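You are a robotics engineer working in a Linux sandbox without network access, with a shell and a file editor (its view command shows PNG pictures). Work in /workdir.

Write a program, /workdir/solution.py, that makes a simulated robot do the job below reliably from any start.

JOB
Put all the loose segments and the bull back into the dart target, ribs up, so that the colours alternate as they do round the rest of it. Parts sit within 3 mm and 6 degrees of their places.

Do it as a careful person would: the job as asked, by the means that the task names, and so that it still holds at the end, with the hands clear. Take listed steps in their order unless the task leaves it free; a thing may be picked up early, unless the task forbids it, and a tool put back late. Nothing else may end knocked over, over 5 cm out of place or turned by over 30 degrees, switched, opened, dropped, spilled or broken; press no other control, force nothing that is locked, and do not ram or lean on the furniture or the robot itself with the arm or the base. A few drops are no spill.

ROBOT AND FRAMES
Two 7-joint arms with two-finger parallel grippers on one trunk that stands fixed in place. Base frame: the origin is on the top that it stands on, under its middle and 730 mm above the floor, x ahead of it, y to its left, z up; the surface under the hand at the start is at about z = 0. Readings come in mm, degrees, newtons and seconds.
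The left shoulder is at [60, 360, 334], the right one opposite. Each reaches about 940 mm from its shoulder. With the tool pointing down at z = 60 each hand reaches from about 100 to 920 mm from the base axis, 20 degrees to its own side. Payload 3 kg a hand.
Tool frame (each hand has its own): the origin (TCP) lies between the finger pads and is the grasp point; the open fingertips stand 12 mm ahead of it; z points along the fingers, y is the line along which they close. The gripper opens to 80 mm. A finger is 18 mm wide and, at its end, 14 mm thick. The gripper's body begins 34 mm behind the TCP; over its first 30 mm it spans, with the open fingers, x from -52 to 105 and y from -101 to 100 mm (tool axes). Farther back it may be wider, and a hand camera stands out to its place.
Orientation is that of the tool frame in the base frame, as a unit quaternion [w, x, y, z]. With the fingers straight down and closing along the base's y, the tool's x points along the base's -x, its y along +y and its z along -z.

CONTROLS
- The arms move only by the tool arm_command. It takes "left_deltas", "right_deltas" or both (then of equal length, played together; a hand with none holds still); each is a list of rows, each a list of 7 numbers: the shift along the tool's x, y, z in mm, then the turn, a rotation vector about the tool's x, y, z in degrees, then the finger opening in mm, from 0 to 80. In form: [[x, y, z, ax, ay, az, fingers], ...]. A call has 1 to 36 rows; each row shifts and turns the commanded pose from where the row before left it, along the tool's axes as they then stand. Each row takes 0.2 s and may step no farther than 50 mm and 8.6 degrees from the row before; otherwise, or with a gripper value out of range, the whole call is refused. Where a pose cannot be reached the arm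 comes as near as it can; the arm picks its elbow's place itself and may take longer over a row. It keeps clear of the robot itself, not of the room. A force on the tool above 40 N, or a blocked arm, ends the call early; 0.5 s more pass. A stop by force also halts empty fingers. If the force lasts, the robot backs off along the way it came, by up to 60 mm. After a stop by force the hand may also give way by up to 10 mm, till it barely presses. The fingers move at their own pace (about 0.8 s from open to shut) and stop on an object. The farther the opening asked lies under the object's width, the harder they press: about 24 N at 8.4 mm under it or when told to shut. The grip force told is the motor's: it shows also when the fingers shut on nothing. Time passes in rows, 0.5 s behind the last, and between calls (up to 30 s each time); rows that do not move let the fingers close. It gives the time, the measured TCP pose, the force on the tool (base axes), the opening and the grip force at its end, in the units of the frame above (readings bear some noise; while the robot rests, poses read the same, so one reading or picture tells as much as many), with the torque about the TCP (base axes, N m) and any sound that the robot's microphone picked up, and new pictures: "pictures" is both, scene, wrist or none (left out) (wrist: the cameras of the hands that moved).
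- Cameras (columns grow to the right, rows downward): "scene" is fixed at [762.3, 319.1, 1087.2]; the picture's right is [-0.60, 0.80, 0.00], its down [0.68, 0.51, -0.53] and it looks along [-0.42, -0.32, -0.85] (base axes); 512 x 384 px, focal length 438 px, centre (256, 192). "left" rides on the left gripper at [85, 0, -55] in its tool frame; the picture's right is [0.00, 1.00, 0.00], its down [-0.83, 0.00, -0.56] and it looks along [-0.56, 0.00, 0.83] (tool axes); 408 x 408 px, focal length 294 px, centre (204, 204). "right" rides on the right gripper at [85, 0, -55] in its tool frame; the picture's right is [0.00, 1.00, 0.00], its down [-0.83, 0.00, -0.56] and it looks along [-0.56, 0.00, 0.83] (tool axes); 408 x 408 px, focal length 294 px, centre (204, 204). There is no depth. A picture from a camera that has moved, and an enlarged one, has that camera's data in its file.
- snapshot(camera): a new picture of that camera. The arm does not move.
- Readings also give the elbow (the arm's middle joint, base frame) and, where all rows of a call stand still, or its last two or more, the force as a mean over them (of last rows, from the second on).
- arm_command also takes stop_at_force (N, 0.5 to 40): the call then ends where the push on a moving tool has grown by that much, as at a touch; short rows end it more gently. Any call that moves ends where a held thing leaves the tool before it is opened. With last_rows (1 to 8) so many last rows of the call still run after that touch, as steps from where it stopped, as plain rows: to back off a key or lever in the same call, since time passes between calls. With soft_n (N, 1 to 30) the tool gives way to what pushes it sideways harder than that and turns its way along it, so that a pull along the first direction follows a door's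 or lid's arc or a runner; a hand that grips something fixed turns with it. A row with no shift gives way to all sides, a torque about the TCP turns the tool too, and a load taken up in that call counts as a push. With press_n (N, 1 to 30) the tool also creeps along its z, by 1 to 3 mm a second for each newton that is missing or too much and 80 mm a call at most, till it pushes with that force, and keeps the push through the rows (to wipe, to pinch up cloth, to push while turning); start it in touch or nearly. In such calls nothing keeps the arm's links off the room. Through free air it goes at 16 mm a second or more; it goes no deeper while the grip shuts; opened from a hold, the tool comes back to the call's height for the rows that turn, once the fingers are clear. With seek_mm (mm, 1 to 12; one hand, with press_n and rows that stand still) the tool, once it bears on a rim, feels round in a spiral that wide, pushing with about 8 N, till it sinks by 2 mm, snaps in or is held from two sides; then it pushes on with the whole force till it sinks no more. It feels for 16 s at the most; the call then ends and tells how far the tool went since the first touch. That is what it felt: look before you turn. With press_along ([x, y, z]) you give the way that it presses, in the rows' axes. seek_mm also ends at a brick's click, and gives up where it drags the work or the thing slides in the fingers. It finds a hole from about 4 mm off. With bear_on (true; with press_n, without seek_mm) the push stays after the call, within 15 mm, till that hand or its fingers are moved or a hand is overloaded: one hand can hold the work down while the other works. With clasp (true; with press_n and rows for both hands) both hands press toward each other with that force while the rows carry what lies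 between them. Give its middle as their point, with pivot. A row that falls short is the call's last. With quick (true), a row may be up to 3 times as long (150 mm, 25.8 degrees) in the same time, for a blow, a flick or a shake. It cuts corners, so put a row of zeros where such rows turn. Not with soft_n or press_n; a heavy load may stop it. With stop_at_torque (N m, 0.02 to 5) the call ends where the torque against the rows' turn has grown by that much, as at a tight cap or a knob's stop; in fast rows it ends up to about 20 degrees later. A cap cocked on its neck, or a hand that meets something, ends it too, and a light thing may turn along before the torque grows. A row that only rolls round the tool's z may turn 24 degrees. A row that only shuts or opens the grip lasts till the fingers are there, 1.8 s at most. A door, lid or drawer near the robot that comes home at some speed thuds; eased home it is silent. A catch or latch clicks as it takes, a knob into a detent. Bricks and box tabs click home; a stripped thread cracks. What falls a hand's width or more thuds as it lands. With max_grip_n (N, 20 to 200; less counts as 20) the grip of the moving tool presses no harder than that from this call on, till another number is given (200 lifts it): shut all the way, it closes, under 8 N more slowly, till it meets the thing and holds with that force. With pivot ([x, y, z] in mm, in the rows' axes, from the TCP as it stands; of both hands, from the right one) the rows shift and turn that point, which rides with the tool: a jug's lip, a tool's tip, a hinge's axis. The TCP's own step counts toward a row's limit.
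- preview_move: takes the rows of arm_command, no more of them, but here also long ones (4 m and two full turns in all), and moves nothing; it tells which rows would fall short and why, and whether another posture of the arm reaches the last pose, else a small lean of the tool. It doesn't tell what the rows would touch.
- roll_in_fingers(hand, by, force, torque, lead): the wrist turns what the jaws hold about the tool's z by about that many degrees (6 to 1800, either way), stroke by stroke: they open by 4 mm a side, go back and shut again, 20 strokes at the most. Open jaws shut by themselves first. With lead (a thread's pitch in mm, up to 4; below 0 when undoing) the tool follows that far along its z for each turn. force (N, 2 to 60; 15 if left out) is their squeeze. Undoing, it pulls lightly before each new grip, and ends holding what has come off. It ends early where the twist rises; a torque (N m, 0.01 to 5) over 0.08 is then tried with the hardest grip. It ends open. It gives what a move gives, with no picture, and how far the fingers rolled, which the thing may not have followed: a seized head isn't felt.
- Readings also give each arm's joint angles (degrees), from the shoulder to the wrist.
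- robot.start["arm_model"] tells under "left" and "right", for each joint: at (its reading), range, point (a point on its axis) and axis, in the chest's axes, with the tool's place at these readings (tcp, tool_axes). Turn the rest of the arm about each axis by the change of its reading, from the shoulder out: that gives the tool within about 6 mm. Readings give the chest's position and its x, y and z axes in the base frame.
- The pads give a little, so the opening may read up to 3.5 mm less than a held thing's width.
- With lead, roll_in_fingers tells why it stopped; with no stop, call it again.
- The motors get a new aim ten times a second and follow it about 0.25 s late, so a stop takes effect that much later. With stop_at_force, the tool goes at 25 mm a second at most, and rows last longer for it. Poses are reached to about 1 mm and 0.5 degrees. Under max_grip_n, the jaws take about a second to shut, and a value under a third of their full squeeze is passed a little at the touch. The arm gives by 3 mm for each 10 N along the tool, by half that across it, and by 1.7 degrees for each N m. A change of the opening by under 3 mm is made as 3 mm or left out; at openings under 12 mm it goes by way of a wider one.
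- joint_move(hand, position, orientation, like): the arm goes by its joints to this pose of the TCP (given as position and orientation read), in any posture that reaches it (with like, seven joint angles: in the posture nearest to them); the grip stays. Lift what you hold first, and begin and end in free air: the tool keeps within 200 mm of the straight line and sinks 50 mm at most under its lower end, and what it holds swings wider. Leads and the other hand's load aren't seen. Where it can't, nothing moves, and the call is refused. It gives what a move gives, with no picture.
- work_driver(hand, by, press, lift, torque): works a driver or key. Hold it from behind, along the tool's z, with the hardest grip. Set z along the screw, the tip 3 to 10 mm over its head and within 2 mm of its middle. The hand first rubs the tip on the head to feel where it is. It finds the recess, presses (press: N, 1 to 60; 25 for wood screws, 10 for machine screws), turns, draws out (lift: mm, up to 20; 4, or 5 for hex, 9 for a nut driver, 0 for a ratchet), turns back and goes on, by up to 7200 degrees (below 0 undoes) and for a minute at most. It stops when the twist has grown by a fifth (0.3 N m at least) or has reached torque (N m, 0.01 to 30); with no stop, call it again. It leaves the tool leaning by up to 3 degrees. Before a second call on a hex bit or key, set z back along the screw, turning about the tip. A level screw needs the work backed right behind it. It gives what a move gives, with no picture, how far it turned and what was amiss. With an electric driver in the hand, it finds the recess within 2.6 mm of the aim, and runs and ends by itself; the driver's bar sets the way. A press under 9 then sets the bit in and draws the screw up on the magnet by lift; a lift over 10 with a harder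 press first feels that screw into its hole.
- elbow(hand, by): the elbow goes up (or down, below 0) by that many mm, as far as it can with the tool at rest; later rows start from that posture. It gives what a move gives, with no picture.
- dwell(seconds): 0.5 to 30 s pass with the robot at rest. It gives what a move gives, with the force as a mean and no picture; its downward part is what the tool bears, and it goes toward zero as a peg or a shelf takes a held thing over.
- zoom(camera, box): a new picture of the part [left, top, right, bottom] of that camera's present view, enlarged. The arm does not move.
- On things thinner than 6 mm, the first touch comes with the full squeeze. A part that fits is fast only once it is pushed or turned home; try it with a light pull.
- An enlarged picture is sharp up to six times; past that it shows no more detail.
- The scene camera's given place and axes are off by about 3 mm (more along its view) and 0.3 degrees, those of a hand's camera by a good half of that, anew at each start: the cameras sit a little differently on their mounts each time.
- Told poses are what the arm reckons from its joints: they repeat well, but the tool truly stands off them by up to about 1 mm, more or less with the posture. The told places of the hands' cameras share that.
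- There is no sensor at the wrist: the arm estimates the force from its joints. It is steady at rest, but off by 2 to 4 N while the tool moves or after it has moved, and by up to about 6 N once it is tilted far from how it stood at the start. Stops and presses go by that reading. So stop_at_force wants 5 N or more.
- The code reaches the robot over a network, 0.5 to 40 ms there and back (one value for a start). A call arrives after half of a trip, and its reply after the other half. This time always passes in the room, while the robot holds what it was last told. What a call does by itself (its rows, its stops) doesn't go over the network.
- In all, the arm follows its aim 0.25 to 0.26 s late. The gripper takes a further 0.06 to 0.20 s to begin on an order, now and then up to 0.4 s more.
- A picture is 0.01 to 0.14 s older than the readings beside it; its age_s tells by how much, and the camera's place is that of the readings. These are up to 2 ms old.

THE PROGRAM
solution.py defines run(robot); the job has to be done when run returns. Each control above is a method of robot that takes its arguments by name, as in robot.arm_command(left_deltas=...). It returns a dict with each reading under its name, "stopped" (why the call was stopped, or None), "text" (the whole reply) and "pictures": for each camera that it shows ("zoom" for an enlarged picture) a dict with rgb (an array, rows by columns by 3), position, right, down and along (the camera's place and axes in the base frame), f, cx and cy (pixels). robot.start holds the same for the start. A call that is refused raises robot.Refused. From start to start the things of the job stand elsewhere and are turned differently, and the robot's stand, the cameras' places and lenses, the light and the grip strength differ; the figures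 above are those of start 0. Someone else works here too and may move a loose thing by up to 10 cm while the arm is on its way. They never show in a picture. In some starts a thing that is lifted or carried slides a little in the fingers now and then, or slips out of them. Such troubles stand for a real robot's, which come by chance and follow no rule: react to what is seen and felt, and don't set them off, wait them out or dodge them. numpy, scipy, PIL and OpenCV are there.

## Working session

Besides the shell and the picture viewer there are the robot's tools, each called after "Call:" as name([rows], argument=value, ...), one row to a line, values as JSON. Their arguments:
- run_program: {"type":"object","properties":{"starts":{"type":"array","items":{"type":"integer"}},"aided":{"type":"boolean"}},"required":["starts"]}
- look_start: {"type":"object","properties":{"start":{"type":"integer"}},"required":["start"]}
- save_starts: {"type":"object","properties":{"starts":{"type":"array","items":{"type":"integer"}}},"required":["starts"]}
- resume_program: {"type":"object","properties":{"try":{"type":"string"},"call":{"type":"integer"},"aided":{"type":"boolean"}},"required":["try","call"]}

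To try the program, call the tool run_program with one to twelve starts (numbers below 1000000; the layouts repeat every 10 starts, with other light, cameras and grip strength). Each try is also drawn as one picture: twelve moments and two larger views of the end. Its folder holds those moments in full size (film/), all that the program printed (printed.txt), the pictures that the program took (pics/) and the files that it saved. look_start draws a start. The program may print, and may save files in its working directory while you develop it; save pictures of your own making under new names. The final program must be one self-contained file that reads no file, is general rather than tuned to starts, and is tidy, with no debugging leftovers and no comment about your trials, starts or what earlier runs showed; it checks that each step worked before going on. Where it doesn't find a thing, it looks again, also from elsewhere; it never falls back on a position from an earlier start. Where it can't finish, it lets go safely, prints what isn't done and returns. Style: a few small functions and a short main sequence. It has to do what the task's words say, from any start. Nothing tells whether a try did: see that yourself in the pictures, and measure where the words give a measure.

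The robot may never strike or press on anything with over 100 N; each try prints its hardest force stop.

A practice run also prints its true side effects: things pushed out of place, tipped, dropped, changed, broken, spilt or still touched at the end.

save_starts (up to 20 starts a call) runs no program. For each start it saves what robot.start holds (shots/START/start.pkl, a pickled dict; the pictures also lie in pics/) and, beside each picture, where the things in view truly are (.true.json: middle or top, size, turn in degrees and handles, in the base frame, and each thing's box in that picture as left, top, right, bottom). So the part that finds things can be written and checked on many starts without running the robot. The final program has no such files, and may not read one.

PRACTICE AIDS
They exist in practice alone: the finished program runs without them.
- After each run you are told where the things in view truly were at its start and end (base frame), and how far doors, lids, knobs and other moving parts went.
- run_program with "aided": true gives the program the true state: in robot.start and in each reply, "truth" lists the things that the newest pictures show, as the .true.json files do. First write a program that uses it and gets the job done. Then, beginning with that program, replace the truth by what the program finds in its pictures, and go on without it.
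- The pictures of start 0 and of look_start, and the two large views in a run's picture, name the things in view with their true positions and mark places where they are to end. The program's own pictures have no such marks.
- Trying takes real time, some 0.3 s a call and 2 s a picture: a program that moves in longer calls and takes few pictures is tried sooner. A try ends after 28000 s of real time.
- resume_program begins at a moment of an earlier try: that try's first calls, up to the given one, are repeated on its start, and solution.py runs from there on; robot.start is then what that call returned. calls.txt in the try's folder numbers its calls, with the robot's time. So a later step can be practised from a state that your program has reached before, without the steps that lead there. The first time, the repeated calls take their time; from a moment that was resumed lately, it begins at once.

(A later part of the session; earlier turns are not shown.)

Call:
run_program(starts=[200,201,202,203,204,205,206,207,208,209])

```text
start 200: the program ran to its end; ended at 998 s after 607 calls; force stops 0; side effects: none; picture: runs/044_start200/film.png
truly, at the start (base frame, mm): narrow segment middle [393.0, 293.0, 13.0], turned -33.0 degrees; short ring segment middle [527.0, -621.0, 13.0], turned 63.0 degrees; wide segment middle [138.0, 152.0, 13.0], turned 94.0 degrees; long ring segment middle [309.0, 91.0, 13.0], turned 7.0 degrees; narrow segment middle [373.0, -590.0, 13.0], turned 116.0 degrees; short ring segment middle [146.0, -476.0, 13.0], turned 172.0 degrees; wide segment middle [515.0, -446.0, 13.0], turned -132.0 degrees; long ring segment middle [239.0, -439.0, 13.0], turned -22.0 degrees; narrow segment middle [531.0,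 67.0, 13.0], turned 116.0 degrees; short ring segment middle [433.0, 195.0, 13.0], turned -78.0 degrees; wide segment middle [320.0, -684.0, 13.0], turned -115.0 degrees; long ring segment middle [405.0, -503.0, 13.0], turned 34.0 degrees; narrow segment middle [232.0, 299.0, 13.0], turned -44.0 degrees; short ring segment middle [240.0, 117.0, 13.0], turned 70.0 degrees; wide segment middle [191.0, -670.0, 13.0], turned -159.0 degrees; long ring segment middle [516.0, 135.0, 13.0], turned -174.0 degrees
truly, at the end (base frame, mm): narrow segment middle [343.0, -160.0, 21.0], turned 63.0 degrees; short ring segment middle [298.0, -138.0, 21.0], turned 63.0 degrees; wide segment middle [251.0, -213.0, 21.0], turned 99.0 degrees; long ring segment middle [214.0, -219.0, 21.0], turned 100.0 degrees; narrow segment middle [336.0, -180.0, 21.0], turned 81.0 degrees; short ring segment middle [298.0, -242.0, 21.0], turned 116.0 degrees; wide segment middle [251.0, -167.0, 21.0], turned 81.0 degrees; long ring segment middle [233.0, -275.0, 21.0], turned 117.0 degrees; narrow segment middle [336.0, -200.0, 21.0], turned 99.0 degrees; short ring segment middle [287.0, -208.0, 21.0], turned 99.0 degrees; wide segment middle [266.0, -121.0, 21.0], turned 63.0 degrees; long ring segment middle [233.0, -105.0, 21.0], turned 64.0 degrees; narrow segment middle [342.0, -219.0, 21.0], turned 117.0 degrees; short ring segment middle [287.0, -172.0, 21.0], turned 81.0 degrees; wide segment middle [266.0, -259.0, 21.0], turned 117.0 degrees; long ring segment middle [216.0, -161.0, 21.0], turned 81.0 degrees

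start 201: the program ran to its end; ended at 1338 s after 769 calls; force stops 0; side effects: none; picture: runs/044_start201/film.png
truly, at the start (base frame, mm): narrow segment middle [339.0, 291.0, 13.0], turned -95.0 degrees; short ring segment middle [496.0, -574.0, 13.0], turned -92.0 degrees; wide segment middle [22.0, 111.0, 13.0], turned -169.0 degrees; long ring segment middle [288.0, 127.0, 13.0], turned -20.0 degrees; narrow segment middle [278.0, -505.0, 13.0], turned 83.0 degrees; short ring segment middle [257.0, -449.0, 13.0], turned 178.0 degrees; wide segment middle [433.0, -430.0, 13.0], turned -103.0 degrees; long ring segment middle [94.0, -483.0, 13.0], turned -32.0 degrees; narrow segment middle [375.0, 144.0, 13.0], turned -85.0 degrees; short ring segment middle [202.0, 250.0, 13.0], turned -101.0 degrees; wide segment middle [318.0, -578.0, 13.0], turned -70.0 degrees; long ring segment middle [329.0, -434.0, 13.0], turned -54.0 degrees; narrow segment middle [57.0, 197.0, 13.0], turned -69.0 degrees; short ring segment middle [172.0, 184.0, 13.0], turned 46.0 degrees; wide segment middle [113.0, -563.0, 13.0], turned 76.0 degrees; long ring segment middle [465.0, 200.0, 13.0], turned -38.0 degrees
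truly, at the end (base frame, mm): narrow segment middle [292.0, -111.0, 21.0], turned 63.0 degrees; short ring segment middle [248.0, -88.0, 21.0], turned 63.0 degrees; wide segment middle [201.0, -164.0, 21.0], turned 99.0 degrees; long ring segment middle [183.0, -55.0, 21.0], turned 63.0 degrees; narrow segment middle [292.0, -170.0, 21.0], turned 117.0 degrees; short ring segment middle [249.0, -192.0, 21.0], turned 117.0 degrees; wide segment middle [201.0, -117.0, 21.0], turned 81.0 degrees; long ring segment middle [184.0, -225.0, 21.0], turned 117.0 degrees; narrow segment middle [286.0, -150.0, 21.0], turned 99.0 degrees; short ring segment middle [237.0, -158.0, 21.0], turned 98.0 degrees; wide segment middle [215.0, -72.0, 21.0], turned 63.0 degrees; long ring segment middle [165.0, -170.0, 21.0], turned 100.0 degrees; narrow segment middle [285.0, -130.0, 21.0], turned 81.0 degrees; short ring segment middle [237.0, -123.0, 21.0], turned 81.0 degrees; wide segment middle [216.0, -208.0, 21.0], turned 117.0 degrees; long ring segment middle [165.0, -110.0, 21.0], turned 82.0 degrees
yellow narrow segment at 350, 290: the part slipped out
yellow narrow segment at 350, 290: the fingers don't hold the part
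black wide segment at 113, -562: the part slipped out

start 202: the program ran to its end; ended at 1087 s after 653 calls; force stops 0; side effects: none; picture: runs/044_start202/film.png
truly, at the start (base frame, mm): narrow segment middle [241.0, 186.0, 13.0], turned 95.0 degrees; short ring segment middle [469.0, -639.0, 13.0], turned -28.0 degrees; wide segment middle [114.0, 153.0, 13.0], turned -159.0 degrees; long ring segment middle [309.0, 87.0, 13.0], turned 25.0 degrees; narrow segment middle [345.0, -554.0, 13.0], turned -86.0 degrees; short ring segment middle [251.0, -440.0, 13.0], turned -34.0 degrees; wide segment middle [530.0, -461.0, 13.0], turned -154.0 degrees; long ring segment middle [223.0, -519.0, 13.0], turned -5.0 degrees; narrow segment middle [551.0, 97.0, 13.0], turned -142.0 degrees; short ring segment middle [396.0, 211.0, 13.0], turned -73.0 degrees; wide segment middle [326.0, -640.0, 13.0], turned -46.0 degrees; long ring segment middle [387.0, -471.0, 13.0], turned 24.0 degrees; narrow segment middle [219.0, 304.0, 13.0], turned -68.0 degrees; short ring segment middle [107.0, 40.0, 13.0], turned 178.0 degrees; wide segment middle [186.0, -655.0, 13.0], turned -126.0 degrees; long ring segment middle [458.0, 59.0, 13.0], turned -8.0 degrees
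truly, at the end (base frame, mm): narrow segment middle [343.0, -161.0, 21.0], turned 63.0 degrees; short ring segment middle [298.0, -138.0, 21.0], turned 64.0 degrees; wide segment middle [251.0, -214.0, 21.0], turned 99.0 degrees; long ring segment middle [214.0, -220.0, 21.0], turned 99.0 degrees; narrow segment middle [337.0, -180.0, 21.0], turned 81.0 degrees; short ring segment middle [298.0, -242.0, 21.0], turned 117.0 degrees; wide segment middle [251.0, -167.0, 21.0], turned 81.0 degrees; long ring segment middle [233.0, -275.0, 21.0], turned 117.0 degrees; narrow segment middle [336.0, -200.0, 21.0], turned 99.0 degrees; short ring segment middle [287.0, -208.0, 21.0], turned 99.0 degrees; wide segment middle [266.0, -122.0, 21.0], turned 63.0 degrees; long ring segment middle [234.0, -106.0, 21.0], turned 63.0 degrees; narrow segment middle [342.0, -219.0, 21.0], turned 117.0 degrees; short ring segment middle [287.0, -172.0, 21.0], turned 80.0 degrees; wide segment middle [266.0, -258.0, 21.0], turned 117.0 degrees; long ring segment middle [215.0, -161.0, 21.0], turned 81.0 degrees

start 203: the program ran to its end; ended at 1042 s after 612 calls; force stops 0; side effects: none; picture: runs/044_start203/film.png
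truly, at the start (base frame, mm): narrow segment middle [192.0, 190.0, 13.0], turned -82.0 degrees; short ring segment middle [452.0, -508.0, 13.0], turned -172.0 degrees; wide segment middle [74.0, 155.0, 13.0], turned -177.0 degrees; long ring segment middle [290.0, 141.0, 13.0], turned -4.0 degrees; narrow segment middle [296.0, -516.0, 13.0], turned -165.0 degrees; short ring segment middle [202.0, -412.0, 13.0], turned -90.0 degrees; wide segment middle [400.0, -446.0, 13.0], turned -78.0 degrees; long ring segment middle [204.0, -514.0, 13.0], turned -9.0 degrees; narrow segment middle [398.0, 132.0, 13.0], turned -81.0 degrees; short ring segment middle [284.0, 220.0, 13.0], turned -109.0 degrees; wide segment middle [284.0, -624.0, 13.0], turned 38.0 degrees; long ring segment middle [274.0, -394.0, 13.0], turned 46.0 degrees; narrow segment middle [261.0, 316.0, 13.0], turned -55.0 degrees; short ring segment middle [168.0, 91.0, 13.0], turned 113.0 degrees; wide segment middle [194.0, -628.0, 13.0], turned 58.0 degrees; long ring segment middle [348.0, 209.0, 13.0], turned 14.0 degrees
truly, at the end (base frame, mm): narrow segment middle [292.0, -110.0, 21.0], turned 63.0 degrees; short ring segment middle [248.0, -88.0, 21.0], turned 64.0 degrees; wide segment middle [201.0, -164.0, 21.0], turned 99.0 degrees; long ring segment middle [166.0, -169.0, 21.0], turned 99.0 degrees; narrow segment middle [286.0, -129.0, 21.0], turned 81.0 degrees; short ring segment middle [248.0, -192.0, 21.0], turned 117.0 degrees; wide segment middle [201.0, -117.0, 21.0], turned 81.0 degrees; long ring segment middle [184.0, -225.0, 21.0], turned 117.0 degrees; narrow segment middle [286.0, -151.0, 21.0], turned 99.0 degrees; short ring segment middle [237.0, -158.0, 21.0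], turned 99.0 degrees; wide segment middle [216.0, -72.0, 21.0], turned 63.0 degrees; long ring segment middle [184.0, -56.0, 21.0], turned 63.0 degrees; narrow segment middle [293.0, -169.0, 21.0], turned 117.0 degrees; short ring segment middle [237.0, -122.0, 21.0], turned 81.0 degrees; wide segment middle [216.0, -208.0, 21.0], turned 117.0 degrees; long ring segment middle [165.0, -111.0, 21.0], turned 80.0 degrees

start 204: the program ran to its end; ended at 1057 s after 631 calls; force stops 0; side effects: none; picture: runs/044_start204/film.png
truly, at the start (base frame, mm): narrow segment middle [415.0, 265.0, 13.0], turned -103.0 degrees; short ring segment middle [544.0, -658.0, 13.0], turned -40.0 degrees; wide segment middle [116.0, 31.0, 13.0], turned -45.0 degrees; long ring segment middle [338.0, 85.0, 13.0], turned -11.0 degrees; narrow segment middle [369.0, -549.0, 13.0], turned 60.0 degrees; short ring segment middle [309.0, -438.0, 13.0], turned -177.0 degrees; wide segment middle [467.0, -544.0, 13.0], turned -119.0 degrees; long ring segment middle [276.0, -571.0, 13.0], turned -18.0 degrees; narrow segment middle [434.0, 72.0, 13.0], turned -99.0 degrees; short ring segment middle [261.0, 134.0, 13.0], turned 103.0 degrees; wide segment middle [322.0, -657.0, 13.0], turned -92.0 degrees; long ring segment middle [200.0, -415.0, 13.0], turned -9.0 degrees; narrow segment middle [104.0, 218.0, 13.0], turned -90.0 degrees; short ring segment middle [189.0, -12.0, 13.0], turned 40.0 degrees; wide segment middle [82.0, -546.0, 13.0], turned -55.0 degrees; long ring segment middle [487.0, 166.0, 13.0], turned 36.0 degrees
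truly, at the end (base frame, mm): narrow segment middle [342.0, -161.0, 21.0], turned 63.0 degrees; short ring segment middle [298.0, -138.0, 21.0], turned 63.0 degrees; wide segment middle [251.0, -214.0, 21.0], turned 99.0 degrees; long ring segment middle [233.0, -105.0, 21.0], turned 64.0 degrees; narrow segment middle [337.0, -180.0, 21.0], turned 81.0 degrees; short ring segment middle [287.0, -172.0, 21.0], turned 80.0 degrees; wide segment middle [251.0, -166.0, 21.0], turned 81.0 degrees; long ring segment middle [234.0, -275.0, 21.0], turned 117.0 degrees; narrow segment middle [337.0, -200.0, 21.0], turned 99.0 degrees; short ring segment middle [287.0, -208.0, 21.0], turned 99.0 degrees; wide segment middle [266.0, -122.0, 21.0], turned 63.0 degrees; long ring segment middle [215.0, -220.0, 21.0], turned 99.0 degrees; narrow segment middle [342.0, -220.0, 21.0], turned 117.0 degrees; short ring segment middle [298.0, -242.0, 21.0], turned 116.0 degrees; wide segment middle [265.0, -259.0, 21.0], turned 117.0 degrees; long ring segment middle [216.0, -161.0, 21.0], turned 81.0 degrees

start 205: the program ran to its end; ended at 1299 s after 726 calls; force stops 1, the hardest at 40 N; side effects: none; picture: runs/044_start205/film.png
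truly, at the start (base frame, mm): narrow segment middle [267.0, 609.0, 13.0], turned -85.0 degrees; short ring segment middle [462.0, -187.0, 13.0], turned 22.0 degrees; wide segment middle [162.0, 512.0, 13.0], turned 148.0 degrees; long ring segment middle [185.0, 388.0, 13.0], turned -5.0 degrees; narrow segment middle [340.0, -216.0, 13.0], turned -110.0 degrees; short ring segment middle [120.0, 10.0, 13.0], turned -67.0 degrees; wide segment middle [480.0, -79.0, 13.0], turned -26.0 degrees; long ring segment middle [210.0, -166.0, 13.0], turned 1.0 degrees; narrow segment middle [466.0, 478.0, 13.0], turned 178.0 degrees; short ring segment middle [282.0, 475.0, 13.0], turned -83.0 degrees; wide segment middle [180.0, -297.0, 13.0], turned -83.0 degrees; long ring segment middle [297.0, -92.0, 13.0], turned 18.0 degrees; narrow segment middle [107.0, 627.0, 13.0], turned -55.0 degrees; short ring segment middle [256.0, 404.0, 13.0], turned 105.0 degrees; wide segment middle [-22.0, -215.0, 13.0], turned -58.0 degrees; long ring segment middle [413.0, 541.0, 13.0], turned 98.0 degrees
truly, at the end (base frame, mm): narrow segment middle [293.0, 189.0, 21.0], turned 63.0 degrees; short ring segment middle [248.0, 212.0, 21.0], turned 64.0 degrees; wide segment middle [201.0, 137.0, 21.0], turned 99.0 degrees; long ring segment middle [182.0, 246.0, 21.0], turned 63.0 degrees; narrow segment middle [292.0, 130.0, 21.0], turned 117.0 degrees; short ring segment middle [248.0, 108.0, 21.0], turned 118.0 degrees; wide segment middle [201.0, 184.0, 21.0], turned 81.0 degrees; long ring segment middle [165.0, 189.0, 21.0], turned 81.0 degrees; narrow segment middle [286.0, 150.0, 21.0], turned 99.0 degrees; short ring segment middle [237.0, 142.0, 21.0], turned 99.0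 degrees; wide segment middle [216.0, 228.0, 21.0], turned 63.0 degrees; long ring segment middle [164.0, 130.0, 21.0], turned 98.0 degrees; narrow segment middle [286.0, 170.0, 21.0], turned 81.0 degrees; short ring segment middle [238.0, 178.0, 21.0], turned 81.0 degrees; wide segment middle [216.0, 92.0, 21.0], turned 117.0 degrees; long ring segment middle [183.0, 75.0, 21.0], turned 117.0 degrees

start 206: the program ran to its end; ended at 1068 s after 615 calls; force stops 0; side effects: none; picture: runs/044_start206/film.png
truly, at the start (base frame, mm): narrow segment middle [414.0, 298.0, 13.0], turned -109.0 degrees; short ring segment middle [490.0, -569.0, 13.0], turned -12.0 degrees; wide segment middle [168.0, 164.0, 13.0], turned 23.0 degrees; long ring segment middle [332.0, 94.0, 13.0], turned -8.0 degrees; narrow segment middle [334.0, -545.0, 13.0], turned -45.0 degrees; short ring segment middle [177.0, -340.0, 13.0], turned 75.0 degrees; wide segment middle [485.0, -480.0, 13.0], turned -67.0 degrees; long ring segment middle [230.0, -544.0, 13.0], turned 5.0 degrees; narrow segment middle [510.0, 93.0, 13.0], turned -93.0 degrees; short ring segment middle [260.0, 99.0, 13.0], turned 150.0 degrees; wide segment middle [333.0, -632.0, 13.0], turned -76.0 degrees; long ring segment middle [279.0, -464.0, 13.0], turned 3.0 degrees; narrow segment middle [204.0, 298.0, 13.0], turned -105.0 degrees; short ring segment middle [121.0, 71.0, 13.0], turned 17.0 degrees; wide segment middle [121.0, -524.0, 13.0], turned 52.0 degrees; long ring segment middle [477.0, 198.0, 13.0], turned -36.0 degrees
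truly, at the end (base frame, mm): narrow segment middle [343.0, -161.0, 21.0], turned 63.0 degrees; short ring segment middle [298.0, -138.0, 21.0], turned 63.0 degrees; wide segment middle [251.0, -213.0, 21.0], turned 99.0 degrees; long ring segment middle [233.0, -105.0, 21.0], turned 63.0 degrees; narrow segment middle [336.0, -180.0, 21.0], turned 81.0 degrees; short ring segment middle [298.0, -242.0, 21.0], turned 118.0 degrees; wide segment middle [251.0, -167.0, 21.0], turned 81.0 degrees; long ring segment middle [232.0, -275.0, 21.0], turned 117.0 degrees; narrow segment middle [336.0, -200.0, 21.0], turned 99.0 degrees; short ring segment middle [287.0, -208.0, 21.0], turned 99.0 degrees; wide segment middle [265.0, -122.0, 21.0], turned 63.0 degrees; long ring segment middle [216.0, -219.0, 21.0], turned 99.0 degrees; narrow segment middle [343.0, -219.0, 21.0], turned 117.0 degrees; short ring segment middle [287.0, -173.0, 21.0], turned 81.0 degrees; wide segment middle [266.0, -258.0, 21.0], turned 117.0 degrees; long ring segment middle [216.0, -161.0, 21.0], turned 81.0 degrees

start 207: the program ran to its end; ended at 1183 s after 691 calls; force stops 0; side effects: none; picture: runs/044_start207/film.png
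truly, at the start (base frame, mm): narrow segment middle [361.0, 248.0, 13.0], turned -95.0 degrees; short ring segment middle [540.0, -551.0, 13.0], turned 30.0 degrees; wide segment middle [61.0, 221.0, 13.0], turned -133.0 degrees; long ring segment middle [253.0, 53.0, 13.0], turned 29.0 degrees; narrow segment middle [327.0, -575.0, 13.0], turned 62.0 degrees; short ring segment middle [128.0, -485.0, 13.0], turned -128.0 degrees; wide segment middle [495.0, -429.0, 13.0], turned -68.0 degrees; long ring segment middle [182.0, -583.0, 13.0], turned -26.0 degrees; narrow segment middle [444.0, 83.0, 13.0], turned -104.0 degrees; short ring segment middle [248.0, 166.0, 13.0], turned -76.0 degrees; wide segment middle [289.0, -668.0, 13.0], turned -42.0 degrees; long ring segment middle [385.0, -461.0, 13.0], turned 21.0 degrees; narrow segment middle [46.0, 116.0, 13.0], turned -84.0 degrees; short ring segment middle [98.0, 43.0, 13.0], turned 63.0 degrees; wide segment middle [179.0, -670.0, 13.0], turned 128.0 degrees; long ring segment middle [473.0, 156.0, 13.0], turned -11.0 degrees
truly, at the end (base frame, mm): narrow segment middle [292.0, -161.0, 21.0], turned 63.0 degrees; short ring segment middle [248.0, -138.0, 21.0], turned 63.0 degrees; wide segment middle [201.0, -214.0, 21.0], turned 99.0 degrees; long ring segment middle [165.0, -220.0, 21.0], turned 100.0 degrees; narrow segment middle [286.0, -180.0, 21.0], turned 81.0 degrees; short ring segment middle [248.0, -242.0, 21.0], turned 118.0 degrees; wide segment middle [201.0, -167.0, 21.0], turned 81.0 degrees; long ring segment middle [184.0, -275.0, 21.0], turned 117.0 degrees; narrow segment middle [286.0, -200.0, 21.0], turned 99.0 degrees; short ring segment middle [237.0, -208.0, 21.0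], turned 99.0 degrees; wide segment middle [216.0, -122.0, 21.0], turned 63.0 degrees; long ring segment middle [183.0, -105.0, 21.0], turned 63.0 degrees; narrow segment middle [292.0, -220.0, 21.0], turned 117.0 degrees; short ring segment middle [237.0, -173.0, 21.0], turned 81.0 degrees; wide segment middle [216.0, -259.0, 21.0], turned 117.0 degrees; long ring segment middle [165.0, -161.0, 21.0], turned 80.0 degrees

start 208: the program ran to its end; ended at 1201 s after 706 calls; force stops 0; side effects: none; picture: runs/044_start208/film.png
truly, at the start (base frame, mm): narrow segment middle [246.0, 267.0, 13.0], turned -92.0 degrees; short ring segment middle [434.0, -577.0, 13.0], turned -100.0 degrees; wide segment middle [98.0, 238.0, 13.0], turned -66.0 degrees; long ring segment middle [287.0, 207.0, 13.0], turned -23.0 degrees; narrow segment middle [308.0, -424.0, 13.0], turned 81.0 degrees; short ring segment middle [178.0, -285.0, 13.0], turned -35.0 degrees; wide segment middle [466.0, -383.0, 13.0], turned 47.0 degrees; long ring segment middle [145.0, -445.0, 13.0], turned -8.0 degrees; narrow segment middle [413.0, 203.0, 13.0], turned -144.0 degrees; short ring segment middle [414.0, 286.0, 13.0], turned -82.0 degrees; wide segment middle [366.0, -545.0, 13.0], turned 9.0 degrees; long ring segment middle [238.0, -353.0, 13.0], turned 40.0 degrees; narrow segment middle [275.0, 405.0, 13.0], turned -105.0 degrees; short ring segment middle [99.0, 56.0, 13.0], turned 79.0 degrees; wide segment middle [185.0, -542.0, 13.0], turned 140.0 degrees; long ring segment middle [499.0, 266.0, 13.0], turned -28.0 degrees
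truly, at the end (base frame, mm): narrow segment middle [336.0, -100.0, 21.0], turned 99.0 degrees; short ring segment middle [297.0, -38.0, 21.0], turned 63.0 degrees; wide segment middle [251.0, -114.0, 21.0], turned 99.0 degrees; long ring segment middle [233.0, -5.0, 21.0], turned 62.0 degrees; narrow segment middle [343.0, -119.0, 21.0], turned 117.0 degrees; short ring segment middle [298.0, -142.0, 21.0], turned 117.0 degrees; wide segment middle [251.0, -67.0, 21.0], turned 81.0 degrees; long ring segment middle [234.0, -175.0, 21.0], turned 117.0 degrees; narrow segment middle [342.0, -60.0, 21.0], turned 63.0 degrees; short ring segment middle [287.0, -108.0, 21.0], turned 99.0 degrees; wide segment middle [266.0, -22.0, 21.0], turned 62.0 degrees; long ring segment middle [215.0, -119.0, 21.0], turned 99.0 degrees; narrow segment middle [336.0, -80.0, 21.0], turned 81.0 degrees; short ring segment middle [287.0, -72.0, 21.0], turned 81.0 degrees; wide segment middle [265.0, -159.0, 21.0], turned 117.0 degrees; long ring segment middle [215.0, -61.0, 21.0], turned 81.0 degrees
yellow narrow segment at 421, 194: the part slipped out
yellow wide segment at 101, 238: the part slipped out

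start 209: the program ran to its end; ended at 1093 s after 640 calls; force stops 0; side effects: none; picture: runs/044_start209/film.png
truly, at the start (base frame, mm): narrow segment middle [236.0, 143.0, 13.0], turned -77.0 degrees; short ring segment middle [634.0, -577.0, 13.0], turned -17.0 degrees; wide segment middle [145.0, 17.0, 13.0], turned 44.0 degrees; long ring segment middle [389.0, 93.0, 13.0], turned 20.0 degrees; narrow segment middle [379.0, -533.0, 13.0], turned 86.0 degrees; short ring segment middle [245.0, -474.0, 13.0], turned -78.0 degrees; wide segment middle [519.0, -445.0, 13.0], turned -166.0 degrees; long ring segment middle [206.0, -575.0, 13.0], turned 46.0 degrees; narrow segment middle [540.0, 45.0, 13.0], turned -33.0 degrees; short ring segment middle [332.0, 181.0, 13.0], turned -87.0 degrees; wide segment middle [287.0, -622.0, 13.0], turned -74.0 degrees; long ring segment middle [365.0, -458.0, 13.0], turned 19.0 degrees; narrow segment middle [231.0, 297.0, 13.0], turned 51.0 degrees; short ring segment middle [283.0, 52.0, 13.0], turned 87.0 degrees; wide segment middle [53.0, -600.0, 13.0], turned 130.0 degrees; long ring segment middle [454.0, 185.0, 13.0], turned -20.0 degrees
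truly, at the end (base frame, mm): narrow segment middle [343.0, -161.0, 21.0], turned 63.0 degrees; short ring segment middle [298.0, -138.0, 21.0], turned 63.0 degrees; wide segment middle [251.0, -214.0, 21.0], turned 99.0 degrees; long ring segment middle [234.0, -106.0, 21.0], turned 62.0 degrees; narrow segment middle [336.0, -180.0, 21.0], turned 81.0 degrees; short ring segment middle [287.0, -172.0, 21.0], turned 80.0 degrees; wide segment middle [251.0, -166.0, 21.0], turned 81.0 degrees; long ring segment middle [233.0, -275.0, 21.0], turned 118.0 degrees; narrow segment middle [336.0, -201.0, 21.0], turned 99.0 degrees; short ring segment middle [287.0, -208.0, 21.0], turned 99.0 degrees; wide segment middle [266.0, -121.0, 21.0], turned 63.0 degrees; long ring segment middle [215.0, -219.0, 21.0], turned 98.0 degrees; narrow segment middle [342.0, -219.0, 21.0], turned 117.0 degrees; short ring segment middle [298.0, -242.0, 21.0], turned 116.0 degrees; wide segment middle [266.0, -259.0, 21.0], turned 117.0 degrees; long ring segment middle [214.0, -160.0, 21.0], turned 81.0 degrees
```

```bash
cd /workdir && python dev/lasts.py 044; cat dev/lasts.py; for s in 200 201 202 203 204 205 206 207 208 209; do echo "== $s"; cat runs/044_start$s/printed.txt; done; grep -n -i "stop" runs/044_start205/calls.txt | grep -v stop_at | head -20
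```

```text
import sys,glob,cv2,numpy as np
ims=[]
for d in sorted(glob.glob(f'runs/{sys.argv[1]}_*')):
    f=max(glob.glob(d+'/pics/*.png'),key=lambda f:int(f.split('/')[-1].split('_')[0]))
    im=cv2.resize(cv2.imread(f),(380,380),interpolation=cv2.INTER_AREA).astype(float)
    im=np.clip(im*190/np.percentile(im,85),0,255).astype(np.uint8)
    cv2.putText(im,d.split('_')[-1],(2,14),0,.5,(255,0,255),2); ims.append(im)
while len(ims)%4: ims.append(ims[0]*0)
cv2.imwrite('pics/a.png',np.vstack([np.hstack(ims[i:i+4]) for i in range(0,len(ims),4)]))
== 200
== 201
yellow narrow segment at 350, 290: the part slipped out
yellow narrow segment at 350, 290: the fingers don't hold the part
black wide segment at 113, -562: the part slipped out
== 202
== 203
== 204
== 205
== 206
== 207
== 208
yellow narrow segment at 421, 194: the part slipped out
yellow wide segment at 101, 238: the part slipped out
== 209
```

View /workdir/pics/a.png

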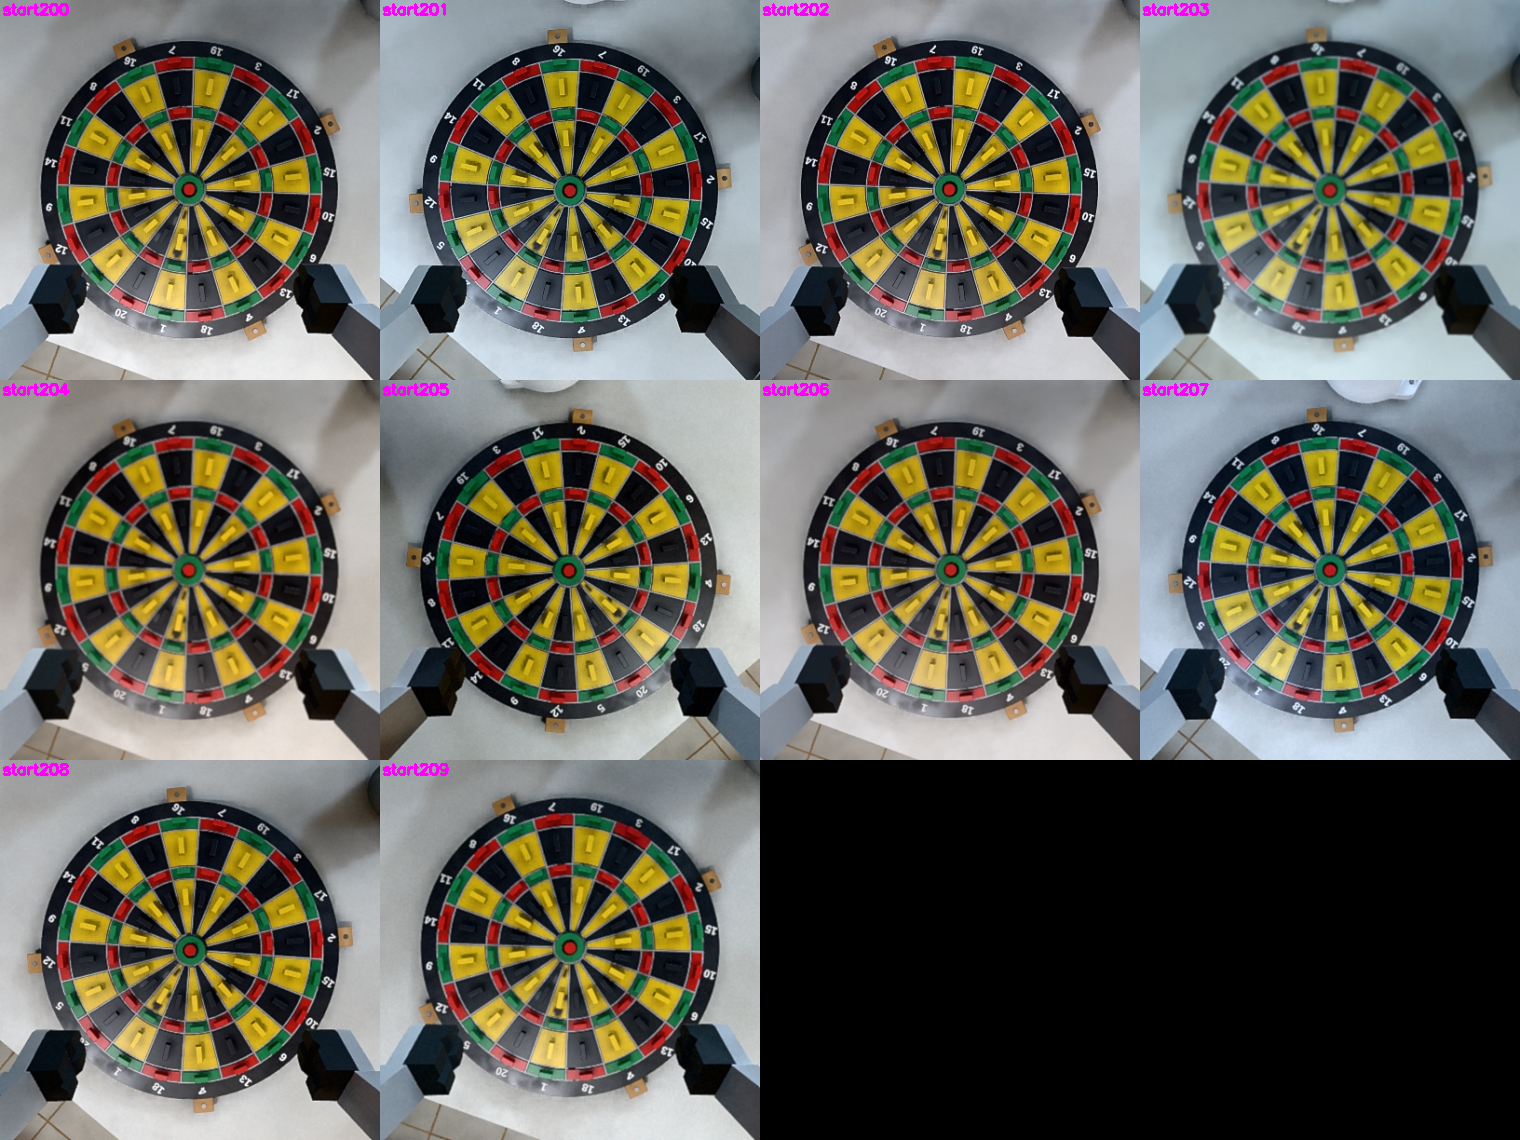

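```bash
cd /workdir && ls runs/044_start205 | head; head -5 runs/044_start205/calls.txt | cut -c1-300; grep -n -i -E "force on|stopp|blocked|refus" runs/044_start205/calls.txt | cut -c1-250 | head -30
```

```text
calls.txt
film
film.png
pics
printed.txt
solution.py
1 1.9 s joint_move
2 3.7 s joint_move
3 5.4 s joint_move
4 6.8 s joint_move
5 8.2 s joint_move
```

```bash
cd /workdir && sed -n 1,420p solution.py
```

```text
"""Puts the loose segments and the bull back into the dart target.

Lengths are in mm and angles in degrees. A pose is a 4 x 4 matrix, in the base frame unless said otherwise.
"""
from contextlib import suppress
from copy import copy
from dataclasses import dataclass, field, replace

import cv2
import numpy as np
from numpy.linalg import inv, norm
from scipy.signal import fftconvolve
from scipy.spatial.transform import Rotation

RANDOM = np.random.default_rng(0)


# ---------------------------------------------------------------- poses

def shift(x=0.0, y=0.0, z=0.0):
    pose = np.tile(np.eye(4), (*np.broadcast(x, y, z).shape, 1, 1))
    pose[..., 0, 3], pose[..., 1, 3], pose[..., 2, 3] = x, y, z
    return pose


def turn(x=0.0, y=0.0, z=0.0):
    """The pose that turns by this rotation vector."""
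    vectors = np.stack(np.broadcast_arrays(x, y, z), -1).astype(float)
    pose = shift(0 * vectors[..., 0])
    turns = Rotation.from_rotvec(vectors.reshape(-1, 3), degrees=True)
    pose[..., :3, :3] = turns.as_matrix().reshape(*vectors.shape, 3)
    return pose


def turn_of(pose):
    return Rotation.from_matrix(pose[..., :3, :3]).as_rotvec(degrees=True)


def heading(pose):
    return np.degrees(np.arctan2(pose[..., 1, 0], pose[..., 0, 0]))


def standing(x, y, z, yaw):
    return shift(x, y, z) @ turn(z=yaw)


def pointing_down(yaw, lean):
    """A tool that points down, with its camera toward yaw, and leans its fingers that way."""
    return turn(z=yaw) @ turn(x=180) @ turn(y=lean)


def moved(pose, points):
    return points @ np.swapaxes(pose[..., :3, :3], -1, -2) + pose[..., None, :3, 3]


def unit(vectors):
    return vectors / (norm(vectors, axis=-1, keepdims=True) + 1e-12)


def angle(a, b):
    return np.degrees(np.arccos(np.clip((unit(a) * unit(b)).sum(-1), -1, 1)))


def apart(a, b):
    """The level distance between two poses."""
    return norm(a[:2, 3] - b[:2, 3])


def swept(profile, half_width, step):
    """Points on the surface that a line through these (x, z) covers as it goes along y."""
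    line = np.vstack([np.linspace(a, b, int(norm(np.subtract(b, a)) / step) + 2) for a, b in zip(profile, profile[1:])])
    across = np.linspace(-half_width, half_width, int(2 * half_width / step) + 2)
    return np.array([(x, y, z) for x, z in np.unique(line, axis=0) for y in across])


def gap(a, b):
    """The least distance between two sets of balls (x, y, z, radius)."""
    b = np.swapaxes(b, -1, -2)
    p, q = a[..., :3], b[..., :3, :]
    squares = (p * p).sum(-1, keepdims=True) + (q * q).sum(-2, keepdims=True) - 2 * p @ q
    return (np.sqrt(abs(squares)) - a[..., 3:] - b[..., 3:, :]).min((-1, -2), initial=np.inf)


# ---------------------------------------------------------------- the robot's shape

# Balls (x, y, z, radius) round a hand in the tool's frame, round the left arm's foot, and round the pole between the arms.
HAND = np.array([(0, y, z, 29) for y in (-75, -38, 0, 38, 75) for z in (-60, -88)] + [(0, y, -50, 17) for y in (-84, 84)]
                + [(x, y, z, 4) for x, z in ((-48, -49), (-48, -72), (101, -66), (101, -85)) for y in (-11, 11)]
                + [(80, 0, -70, 18), (50, 0, -75, 14), (-32, 0, -60, 18)]
                + [(0, y, -125, 28) for y in (-68, 68)] + [(0, 0, -z, 48) for z in (120, 160, 200, 245)], float)
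FOOT = np.array([(x, -6, z, 62) for x in (4.5, -65) for z in range(15, 150, 26)]
                + [(0, 0, z, 57) for z in (185, 230, 280, 334)], float)
POLE = np.array([(0, 0, 15, 70), (0, 0, 45, 68)] + [(x, 0, 105, 33) for x in (-80, -45, -10, 25, 60)]
                + [(16 - 0.2 * z, 0, z, 23) for z in range(150, 900, 30)], float)
FROM_ARMS, FROM_POLE, RESERVE = 41, 9, 2           # the robot keeps about so far from itself, less a reserve
ROOM = np.array([(-330, -830), (900, 900)])      # the arms keep between these corners
# Points on the side of the gripper's body and camera that may come near the table, and round the shut fingers.
UNDERSIDE = np.vstack([swept([(-24, -62), (-24, -36), (24, -36), (24, -62)], 100, 14),
                       swept([(-52, -70), (-52, -45)], 14, 10),
                       swept([(45, -62), (75, -58), (95, -48.5), (105, -62), (105, -80)], 14, 7)])
FINGERS = np.array([(x, y, z) for x in (-9, 0, 9) for y in (-14, -7, -0.1, 0.1, 7, 14) for z in (12, 0, -12, -24)])
CAMERA, SIGHT = np.array([85, 0, -55]), unit(np.array([-0.56, 0, 0.83]))


def finger_points(opening):
    return FINGERS + np.multiply.outer(opening, np.sign(FINGERS) * [0, 0.5, 0])


def hand_balls(tools, opening):
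    """The balls round the fingertips and the hand at these poses of the tool."""
    opening = np.broadcast_to(opening, len(tools))[:, None, None]
    tips = np.array([(0, -6, 5, 9), (0, 6, 5, 9)]) + opening * [(0, -0.5, 0, 0), (0, 0.5, 0, 0)]
    balls = np.concatenate([tips, np.tile(HAND, (len(tools), 1, 1))], 1)
    return np.concatenate([moved(tools, balls[..., :3]), balls[..., 3:]], 2)


def crowding(room):
    return (np.clip(25 - room, 0, None) / 12) ** 2 + 3 * np.clip(-room, 0, None)


class Chain:
    """An arm's kinematics, and its shape as balls. Joint angles come in rows, one for each posture."""

    def __init__(self, start, name):
        model, chest = start["arm_model"][name], np.array(start["chest position"])
        self.at, self.limits = np.array(model["at"]), np.array(model["range"]).T
        self.limits[0, 3] = 30                     # the elbow is straight there
        self.points, self.axes = np.array(model["point"]) + chest, unit(np.array(model["axis"]))
        self.tool = shift(*(model["tcp"] + chest))
        self.tool[:3, :3] = Rotation.from_matrix(np.transpose(model["tool_axes"])).as_matrix()
        self.shoulder, self.mirror = self.points[0], self.axes[0, 2]
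        self.foot = FOOT * [1, np.sign(self.shoulder[1]), 1, 1] + [*self.shoulder[:2], 0, 0]

    def forward(self, q):
        """The tool's poses, and each joint's point and axis."""
        angles = np.radians(np.atleast_2d(q) - self.at)[..., None, None]
        cross = np.cross(np.eye(3), self.axes[:, None])
        steps = np.tile(np.eye(4), (len(angles), 7, 1, 1))
        steps[..., :3, :3] += np.sin(angles) * cross + (1 - np.cos(angles)) * (cross @ cross)
        steps[..., :3, 3:] = (np.eye(3) - steps[..., :3, :3]) @ self.points[..., None]
        for joint in range(1, 7):
            steps[:, joint] = steps[:, joint - 1] @ steps[:, joint]
        axes = (steps[..., :3, :3] @ self.axes[..., None])[..., 0]
        return steps[:, -1] @ self.tool, moved(steps, self.points[:, None])[:, :, 0], axes

    def inverse(self, poses, q):
        """The postures near q that reach the poses, and whether they do."""
        for _ in range(25):
            tool, points, axes = self.forward(q)
            miss = np.c_[(poses - tool)[..., :3, 3] / 300, np.radians(turn_of(poses @ inv(tool)))]
            rates = np.concatenate([np.cross(axes, tool[:, None, :3, 3] - points) / 300, axes], 2)
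            square = np.swapaxes(rates, 1, 2) @ rates + 1e-3 * np.eye(6)
            step = np.degrees(rates @ np.linalg.solve(square, miss[..., None]))[..., 0]
            q = np.clip(q + step / np.maximum(1, abs(step).max(1, keepdims=True) / 25), *self.limits)
            if abs(step).max() < 0.01:
                break
        return q, norm(miss, axis=1) < 0.003

    def guesses(self, poses, swing):
        """Rough postures for the poses, with the elbow swung out by that much."""
        wrist = poses[:, :3, 3] - 240 * poses[:, :3, 2] - self.shoulder
        q = np.tile([0.0, 10, swing, 130, 0, 40, 0], (len(poses), 1))
        q[:, 0] = self.mirror * np.degrees(np.arctan2(wrist[:, 1], wrist[:, 0])) - swing
        tool, _, axes = self.forward(q)
        roll, middle = np.sign(axes[:, 6, 2]) * (heading(poses) - heading(tool)), self.limits[:, 6].mean()
        q[:, 6] = (roll - middle + 180) % 360 - 180 + middle
        return q

    def balls(self, q, opening):
        """The balls round the upper arm, the elbow and forearm, the wrist, and the hand."""
        tool, points, axes = self.forward(q)
        shoulder, upper, elbow, wrist = np.swapaxes(points[:, 1:5], 0, 1)
        ahead, side = axes[:, 4] * self.mirror, axes[:, 5] * self.mirror
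        links = ([(shoulder + k * axes[:, 1], 58) for k in (-72, 72)]
                 + [(shoulder + k * (upper - shoulder), 58) for k in (0.2, 0.4, 0.6)],
                 [(shoulder + 0.8 * (upper - shoulder), 58)] + [(elbow + k * axes[:, 3], 58) for k in (-55, 55)]
                 + [(wrist - back * ahead + out * side, radius) for back, out, radius in
                    ((330, 0, 58), (270, 0, 58), (215, 20, 50), (160, 60, 36), (110, 75, 34), (60, 80, 38))],
                 [(wrist + 78 * side, 52), (wrist, 54)])
        links = [np.stack([np.c_[at, np.full(len(at), radius)] for at, radius in link], 1) for link in links]
        return *links, hand_balls(tool, opening)

    def clearance(self, q, opening, other):
        """The room to spare from the arm itself, the other arm's balls, the pole and the surroundings."""
        upper, fore, wrist, hand = self.balls(q, opening)
        far = np.concatenate([wrist, hand], 1)
        outer = np.concatenate([fore, far], 1)
        whole = np.concatenate([upper, outer], 1)
        inside = np.minimum(whole[..., :2] - ROOM[0], ROOM[1] - whole[..., :2]) - whole[..., 3:]
        return np.min([gap(whole, other) - FROM_ARMS, gap(outer, self.foot) - FROM_ARMS, gap(whole, POLE) - FROM_POLE,
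                       gap(far, upper) - FROM_ARMS, gap(hand[:, :-4], fore) - 10, inside.min((1, 2)),
                       (fore[..., 2] - fore[..., 3]).min(1) - 60, (wrist[..., 2] - wrist[..., 3]).min(1) - 60], 0)

    def behind(self, q):
        """Whether the wrist is behind the gap beside the pole, which it gets through only with the arm folded up."""
        x, y, _ = self.forward(q.reshape(-1, 7))[1][:, 4].T
        return ((x < 0) & (abs(y) < abs(self.shoulder[1]))).reshape(q.shape[:-1])

    def strain(self, q, opening, other):
        """How awkward the postures are; infinite where they are of no use."""
        slack = np.minimum(q - self.limits[0], self.limits[1] - q)
        room = self.clearance(q, opening, other)
        strain = crowding(slack).sum(1) + crowding(room) + ((q[:, [2, 4]] / 70) ** 2).sum(1)
        return np.where((slack.min(1) > 5.5) & (room > -RESERVE), strain, np.inf)


# ---------------------------------------------------------------- moving an arm

PARKED, FOLDED = np.array([(28.0, -55, -45, 135, -35, 90, 20), (108, -50, 26, 149, -5, 120, 10)])
OVER_ALL = 46                                      # nothing on the table or the board stands as high as this


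class Trouble(Exception):
    """A step didn't work."""


class Arm(Chain):
    """An arm of the robot. `aim` is its commanded pose, `pose` the measured one."""

    def __init__(self, robot, name):
        super().__init__(robot.start, name)
        self.robot, self.name, self.other = robot, name, None
        self.opening, self.load, self.mounts = 80, np.empty((0, 3)), []
        self.note(robot.start)
        self.aim = self.pose

    def note(self, reply):
        self.q, self.width = np.array(reply[self.name + "_joint angles"]), reply[self.name + "_grip_width"]
        self.pose = shift(*reply[self.name + "_position"])
        self.pose[:3, :3] = Rotation.from_quat(np.roll(reply[self.name + "_orientation"], -1)).as_matrix()

    def call(self, control, goal, within=3, **arguments):
        """Runs a control and tells whether the tool got to the goal."""
        try:
            reply = getattr(self.robot, control)(**arguments)
        except self.robot.Refused as refusal:
            raise Trouble(f"{control} was refused: {refusal}") from None
        self.note(reply)
        miss = inv(goal) @ self.pose
        arrived = not reply["stopped"] and norm(miss[:3, 3]) < within and norm(turn_of(miss)) < 2
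        self.aim = goal if arrived else self.pose
        if len(self.load) and self.width < 4:
            raise Trouble("the part slipped out")
        return arrived

    def slide(self, goal, opening=None, step=25, **options):
        """Moves the tool along a straight line."""
        self.opening = self.opening if opening is None else opening
        way = inv(self.aim) @ goal
        count = min(36, int(max(norm(way[:3, 3]) / step, norm(turn_of(way)) / 6)) + 1)
        poses = [shift(*k * way[:3, 3]) @ turn(*k * turn_of(way)) for k in np.linspace(0, 1, count + 1)]
        steps = inv(poses[:-1]) @ poses[1:]
        rows = np.c_[steps[:, :3, 3], turn_of(steps), np.full(count, self.opening)].tolist()
        return self.call("arm_command", goal, **{self.name + "_deltas": rows}, **options)

    def touch(self, goal, step=3):
        """Moves slowly, and no farther than to a touch. The force is noisy, so a stop has to come twice to count."""
        for _ in range(5):
            before = self.pose
            arrived = self.slide(goal, step=step, stop_at_force=5)
            if arrived or norm((self.pose - before)[:3, 3]) < 1.5:
                break
        return arrived

    def seek(self):
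        """Presses downward and feels round till what the fingers hold sinks."""
        self.call("arm_command", self.aim, **{self.name + "_deltas": [[0] * 6 + [self.opening]] * 3}, press_n=6,
                  seek_mm=4, press_along=(-self.pose[2, :3]).tolist())
        self.aim = self.pose

    def grip(self, opening):
        """Sets the fingers, and waits till they are there or rest on something."""
        expected = opening
        for _ in range(4 if opening != self.opening else 0):
            self.slide(self.aim, opening)
            if abs(self.width - expected) < 1.5:
                break
            expected = self.width

    def release(self, rise, opening=14):
        """Eases off, lets go and rises. Fingers that still bore on the part would slip down beside it."""
        self.load = self.load[:0]
        self.slide(shift(z=1.5) @ self.pose)
        self.grip(min(80, max(self.width + 7, opening)))
        self.slide(shift(z=rise) @ self.pose)

    def open_wide(self, q, otherwise):
        """Opens the fingers all the way if the robot's own body leaves room for that in this posture."""
        self.grip(80 if self.clearance(q, 80, self.other.body(PARKED))[0] > 0 else otherwise)

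    @property
    def fixtures(self):
        """The balls round both arms' feet and the pole, with the room that these need."""
        return np.vstack([np.vstack([self.foot, self.other.foot]) + [0, 0, 0, FROM_ARMS], POLE + [0, 0, 0, FROM_POLE]])

    def body(self, q):
        return np.vstack([link[0] for link in self.balls(q, 80)] + [self.foot])

    def lowest(self, tools):
        """The height of the lowest point of the hand and its load at these poses."""
        return moved(tools, np.vstack([UNDERSIDE, finger_points(self.opening), self.load]))[..., 2].min(-1)

    def postures(self, poses, opening=80, lift=0):
        """For each pose the least strain to work there, and the posture for it `lift` higher up."""
        other, count, swings = self.other.body(PARKED), len(poses), (0, -45, 45, -90, 90)
        q = np.vstack([self.guesses(poses, swing) for swing in swings])
        strain, poses, opening = np.zeros(len(q)), np.tile(poses, (len(swings), 1, 1)), np.resize(opening, len(q))
        for height in sorted({0, lift}):
            alive = np.isfinite(strain)
            if alive.any():
                q[alive], reached = self.inverse(shift(z=height) @ poses[alive], q[alive])
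                worst = np.maximum(strain[alive], self.strain(q[alive], opening[alive], other))
                strain[alive] = np.where(reached, worst, np.inf)
        best = strain.reshape(-1, count).argmin(0) * count + np.arange(count)
        return strain[best], q[best]

    def levelled(self, q, ends, shares, rise=0):
        """The postures near q whose tool has the height and lean that lie at these shares between two poses."""
        tool = self.forward(q)[0]
        wanted = ends[0, 2] + shares[:, None] * (ends[1, 2] - ends[0, 2])
        up = unit(wanted[:, :3])
        turns = unit(np.cross(up, tool[:, 2, :3])) * angle(up, tool[:, 2, :3])[:, None]
        tool[:, :3, :3] = tool[:, :3, :3] @ Rotation.from_rotvec(turns, degrees=True).as_matrix()
        tool[:, 2, 3] = wanted[:, 3] + rise
        return self.inverse(tool, q)[0]

    def spare(self, q):
        """The least room to spare in these postures: that of the arm, and that of its load from the feet and the pole."""
        load = np.insert(moved(self.forward(q)[0], self.load).reshape(-1, 3), 3, 10, axis=1)
        return np.array([self.clearance(q, self.opening, self.other.body(self.other.q)).min(), gap(load, self.fixtures)])

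    def leg(self, start, end):
        """Postures that lead from one posture to another without touching anything, or None."""
        ends = self.forward([start, end])[0]
        low = self.lowest(ends).min()
        floor, least = min(low - 3, (low + OVER_ALL) / 2), np.minimum(0, self.spare([start, end]) - 1)
        for count in (1, 2, 3, 5):
            shares = np.linspace(0, 1, count + 1)
            stops = self.levelled(start + shares[:, None] * (end - start), ends, shares)
            stops[0], stops[-1] = start, end
            q = np.vstack([np.linspace(a, b, int(abs(b - a).max() / 4) + 3) for a, b in zip(stops, stops[1:])])
            tool = self.forward(q)[0]
            leaning = angle(tool[:, None, 2, :3], ends[:, 2, :3]).sum(1)
            steady = tool[:, 2, 3].max() < ends[:, 2, 3].max() + 15 and leaning.max() < leaning[0] + 16
            if self.lowest(tool).min() > floor and (steady or not len(self.load)) and (self.spare(q) > least).all():
                return list(stops[1:])
        return None

    def route(self, start, goal):
        """The direct way between two postures or, failing that, one by way of a posture farther and farther off it."""
        direct, ends = self.leg(start, goal), self.forward([start, goal])[0]
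        if direct:
            return direct
        for spread in np.linspace(8, 60, 200):
            middle = np.clip((start + goal) / 2 + RANDOM.normal(0, spread, (1, 7)), *self.limits)
            middle = self.levelled(middle, ends, np.array([0.5]), RANDOM.uniform(0, 4 * spread))
            if np.isfinite(self.strain(middle, self.opening, self.other.body(self.other.q))[0]):
                first = self.leg(start, middle[0])
                second = first and self.leg(middle[0], goal)
                if second:
                    return first + second
        raise Trouble(f"the {self.name} arm finds no clear way")

    def travel(self, q, pose=None):
        """Goes to a posture by the joints, after parking the other arm. Short stages keep to the way that was checked."""
        if q is not PARKED:
            self.other.park()
        stops = [self.q]
        for goal in [q] if self.behind(q) == self.behind(self.q) else [FOLDED, q]:
            stops += self.route(stops[-1], goal)
        for stop in np.vstack([np.linspace(a, b, int(abs(b - a)[:6].max() / 35) + 2)[1:] for a, b in zip(stops, stops[1:])]):
            goal = pose if pose is not None and np.array_equal(stop, q) else self.forward(stop)[0][0]
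            if not self.call("joint_move", goal, within=6, hand=self.name, position=goal[:3, 3].tolist(), like=stop.tolist(),
                             orientation=np.roll(Rotation.from_matrix(goal[:3, :3]).as_quat(), 1).tolist()):
                raise Trouble(f"the {self.name} arm was stopped on its way")

    def park(self):
        if abs(self.q - PARKED).max() > 8:
            self.travel(PARKED)

    def view(self):
        """A picture by the hand's camera, whose true place on the hand is told by where it sees the finger pads."""
        view = View(self.robot.snapshot(camera=self.name)["pictures"][self.name])
        if self.width > 79.5:
            pads, found = fit(view, lambda *_: PADS, self.pose, (3, 3, 3, 0.2, 0.2, 0.2), 4, signed=True)
            if found > 0.7 or not self.mounts:
                self.mounts.append(inv(pads) @ view.camera)
        if self.mounts:
            view.place(self.pose @ np.median(self.mounts, 0))
        view.hide_fingers(self.pose, self.width)
        return view

    def peer(self, point, offset):
        """Takes a picture of a point from about that far off it."""
        poses = np.array([pointing_down(yaw, lean) for yaw in range(0, 360, 20) for lean in range(-6, 75, 10)])
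        poses = shift(*point) @ poses @ shift(*-(CAMERA + norm(offset) * SIGHT))
        askew = angle(poses[:, :3, :3] @ SIGHT, -np.array(offset))
        fitting = (askew < 22) & (self.lowest(poses) > OVER_ALL + 30)
        poses = poses[fitting]
        strain, q = self.postures(poses)
        best = np.argmin(strain + askew[fitting] / 6)
        if not np.isfinite(strain[best]):
            raise Trouble(f"the {self.name} camera can't get there")
        self.travel(q[best], poses[best])
        self.grip(80)
        view = self.view()
        view.hide_balls(np.vstack([self.foot, self.other.foot, POLE]))
        return view


# ---------------------------------------------------------------- the board and its parts

SECTOR = 18
RIM, WALL_TOP, CELL_FLOOR, BODY, RIB_TOP = 224, 22, 8, 16, 26
ROUND_WALLS = ((9.5, 1.05), (23.1, 1.6), (106, 1), (124, 1), (179, 1), (197, 1))     # radius, half the thickness


def arc(radius, first, last, count):
    angles = np.radians(np.linspace(first, last, count))
    return radius * np.c_[np.cos(angles), np.sin(angles)]
```

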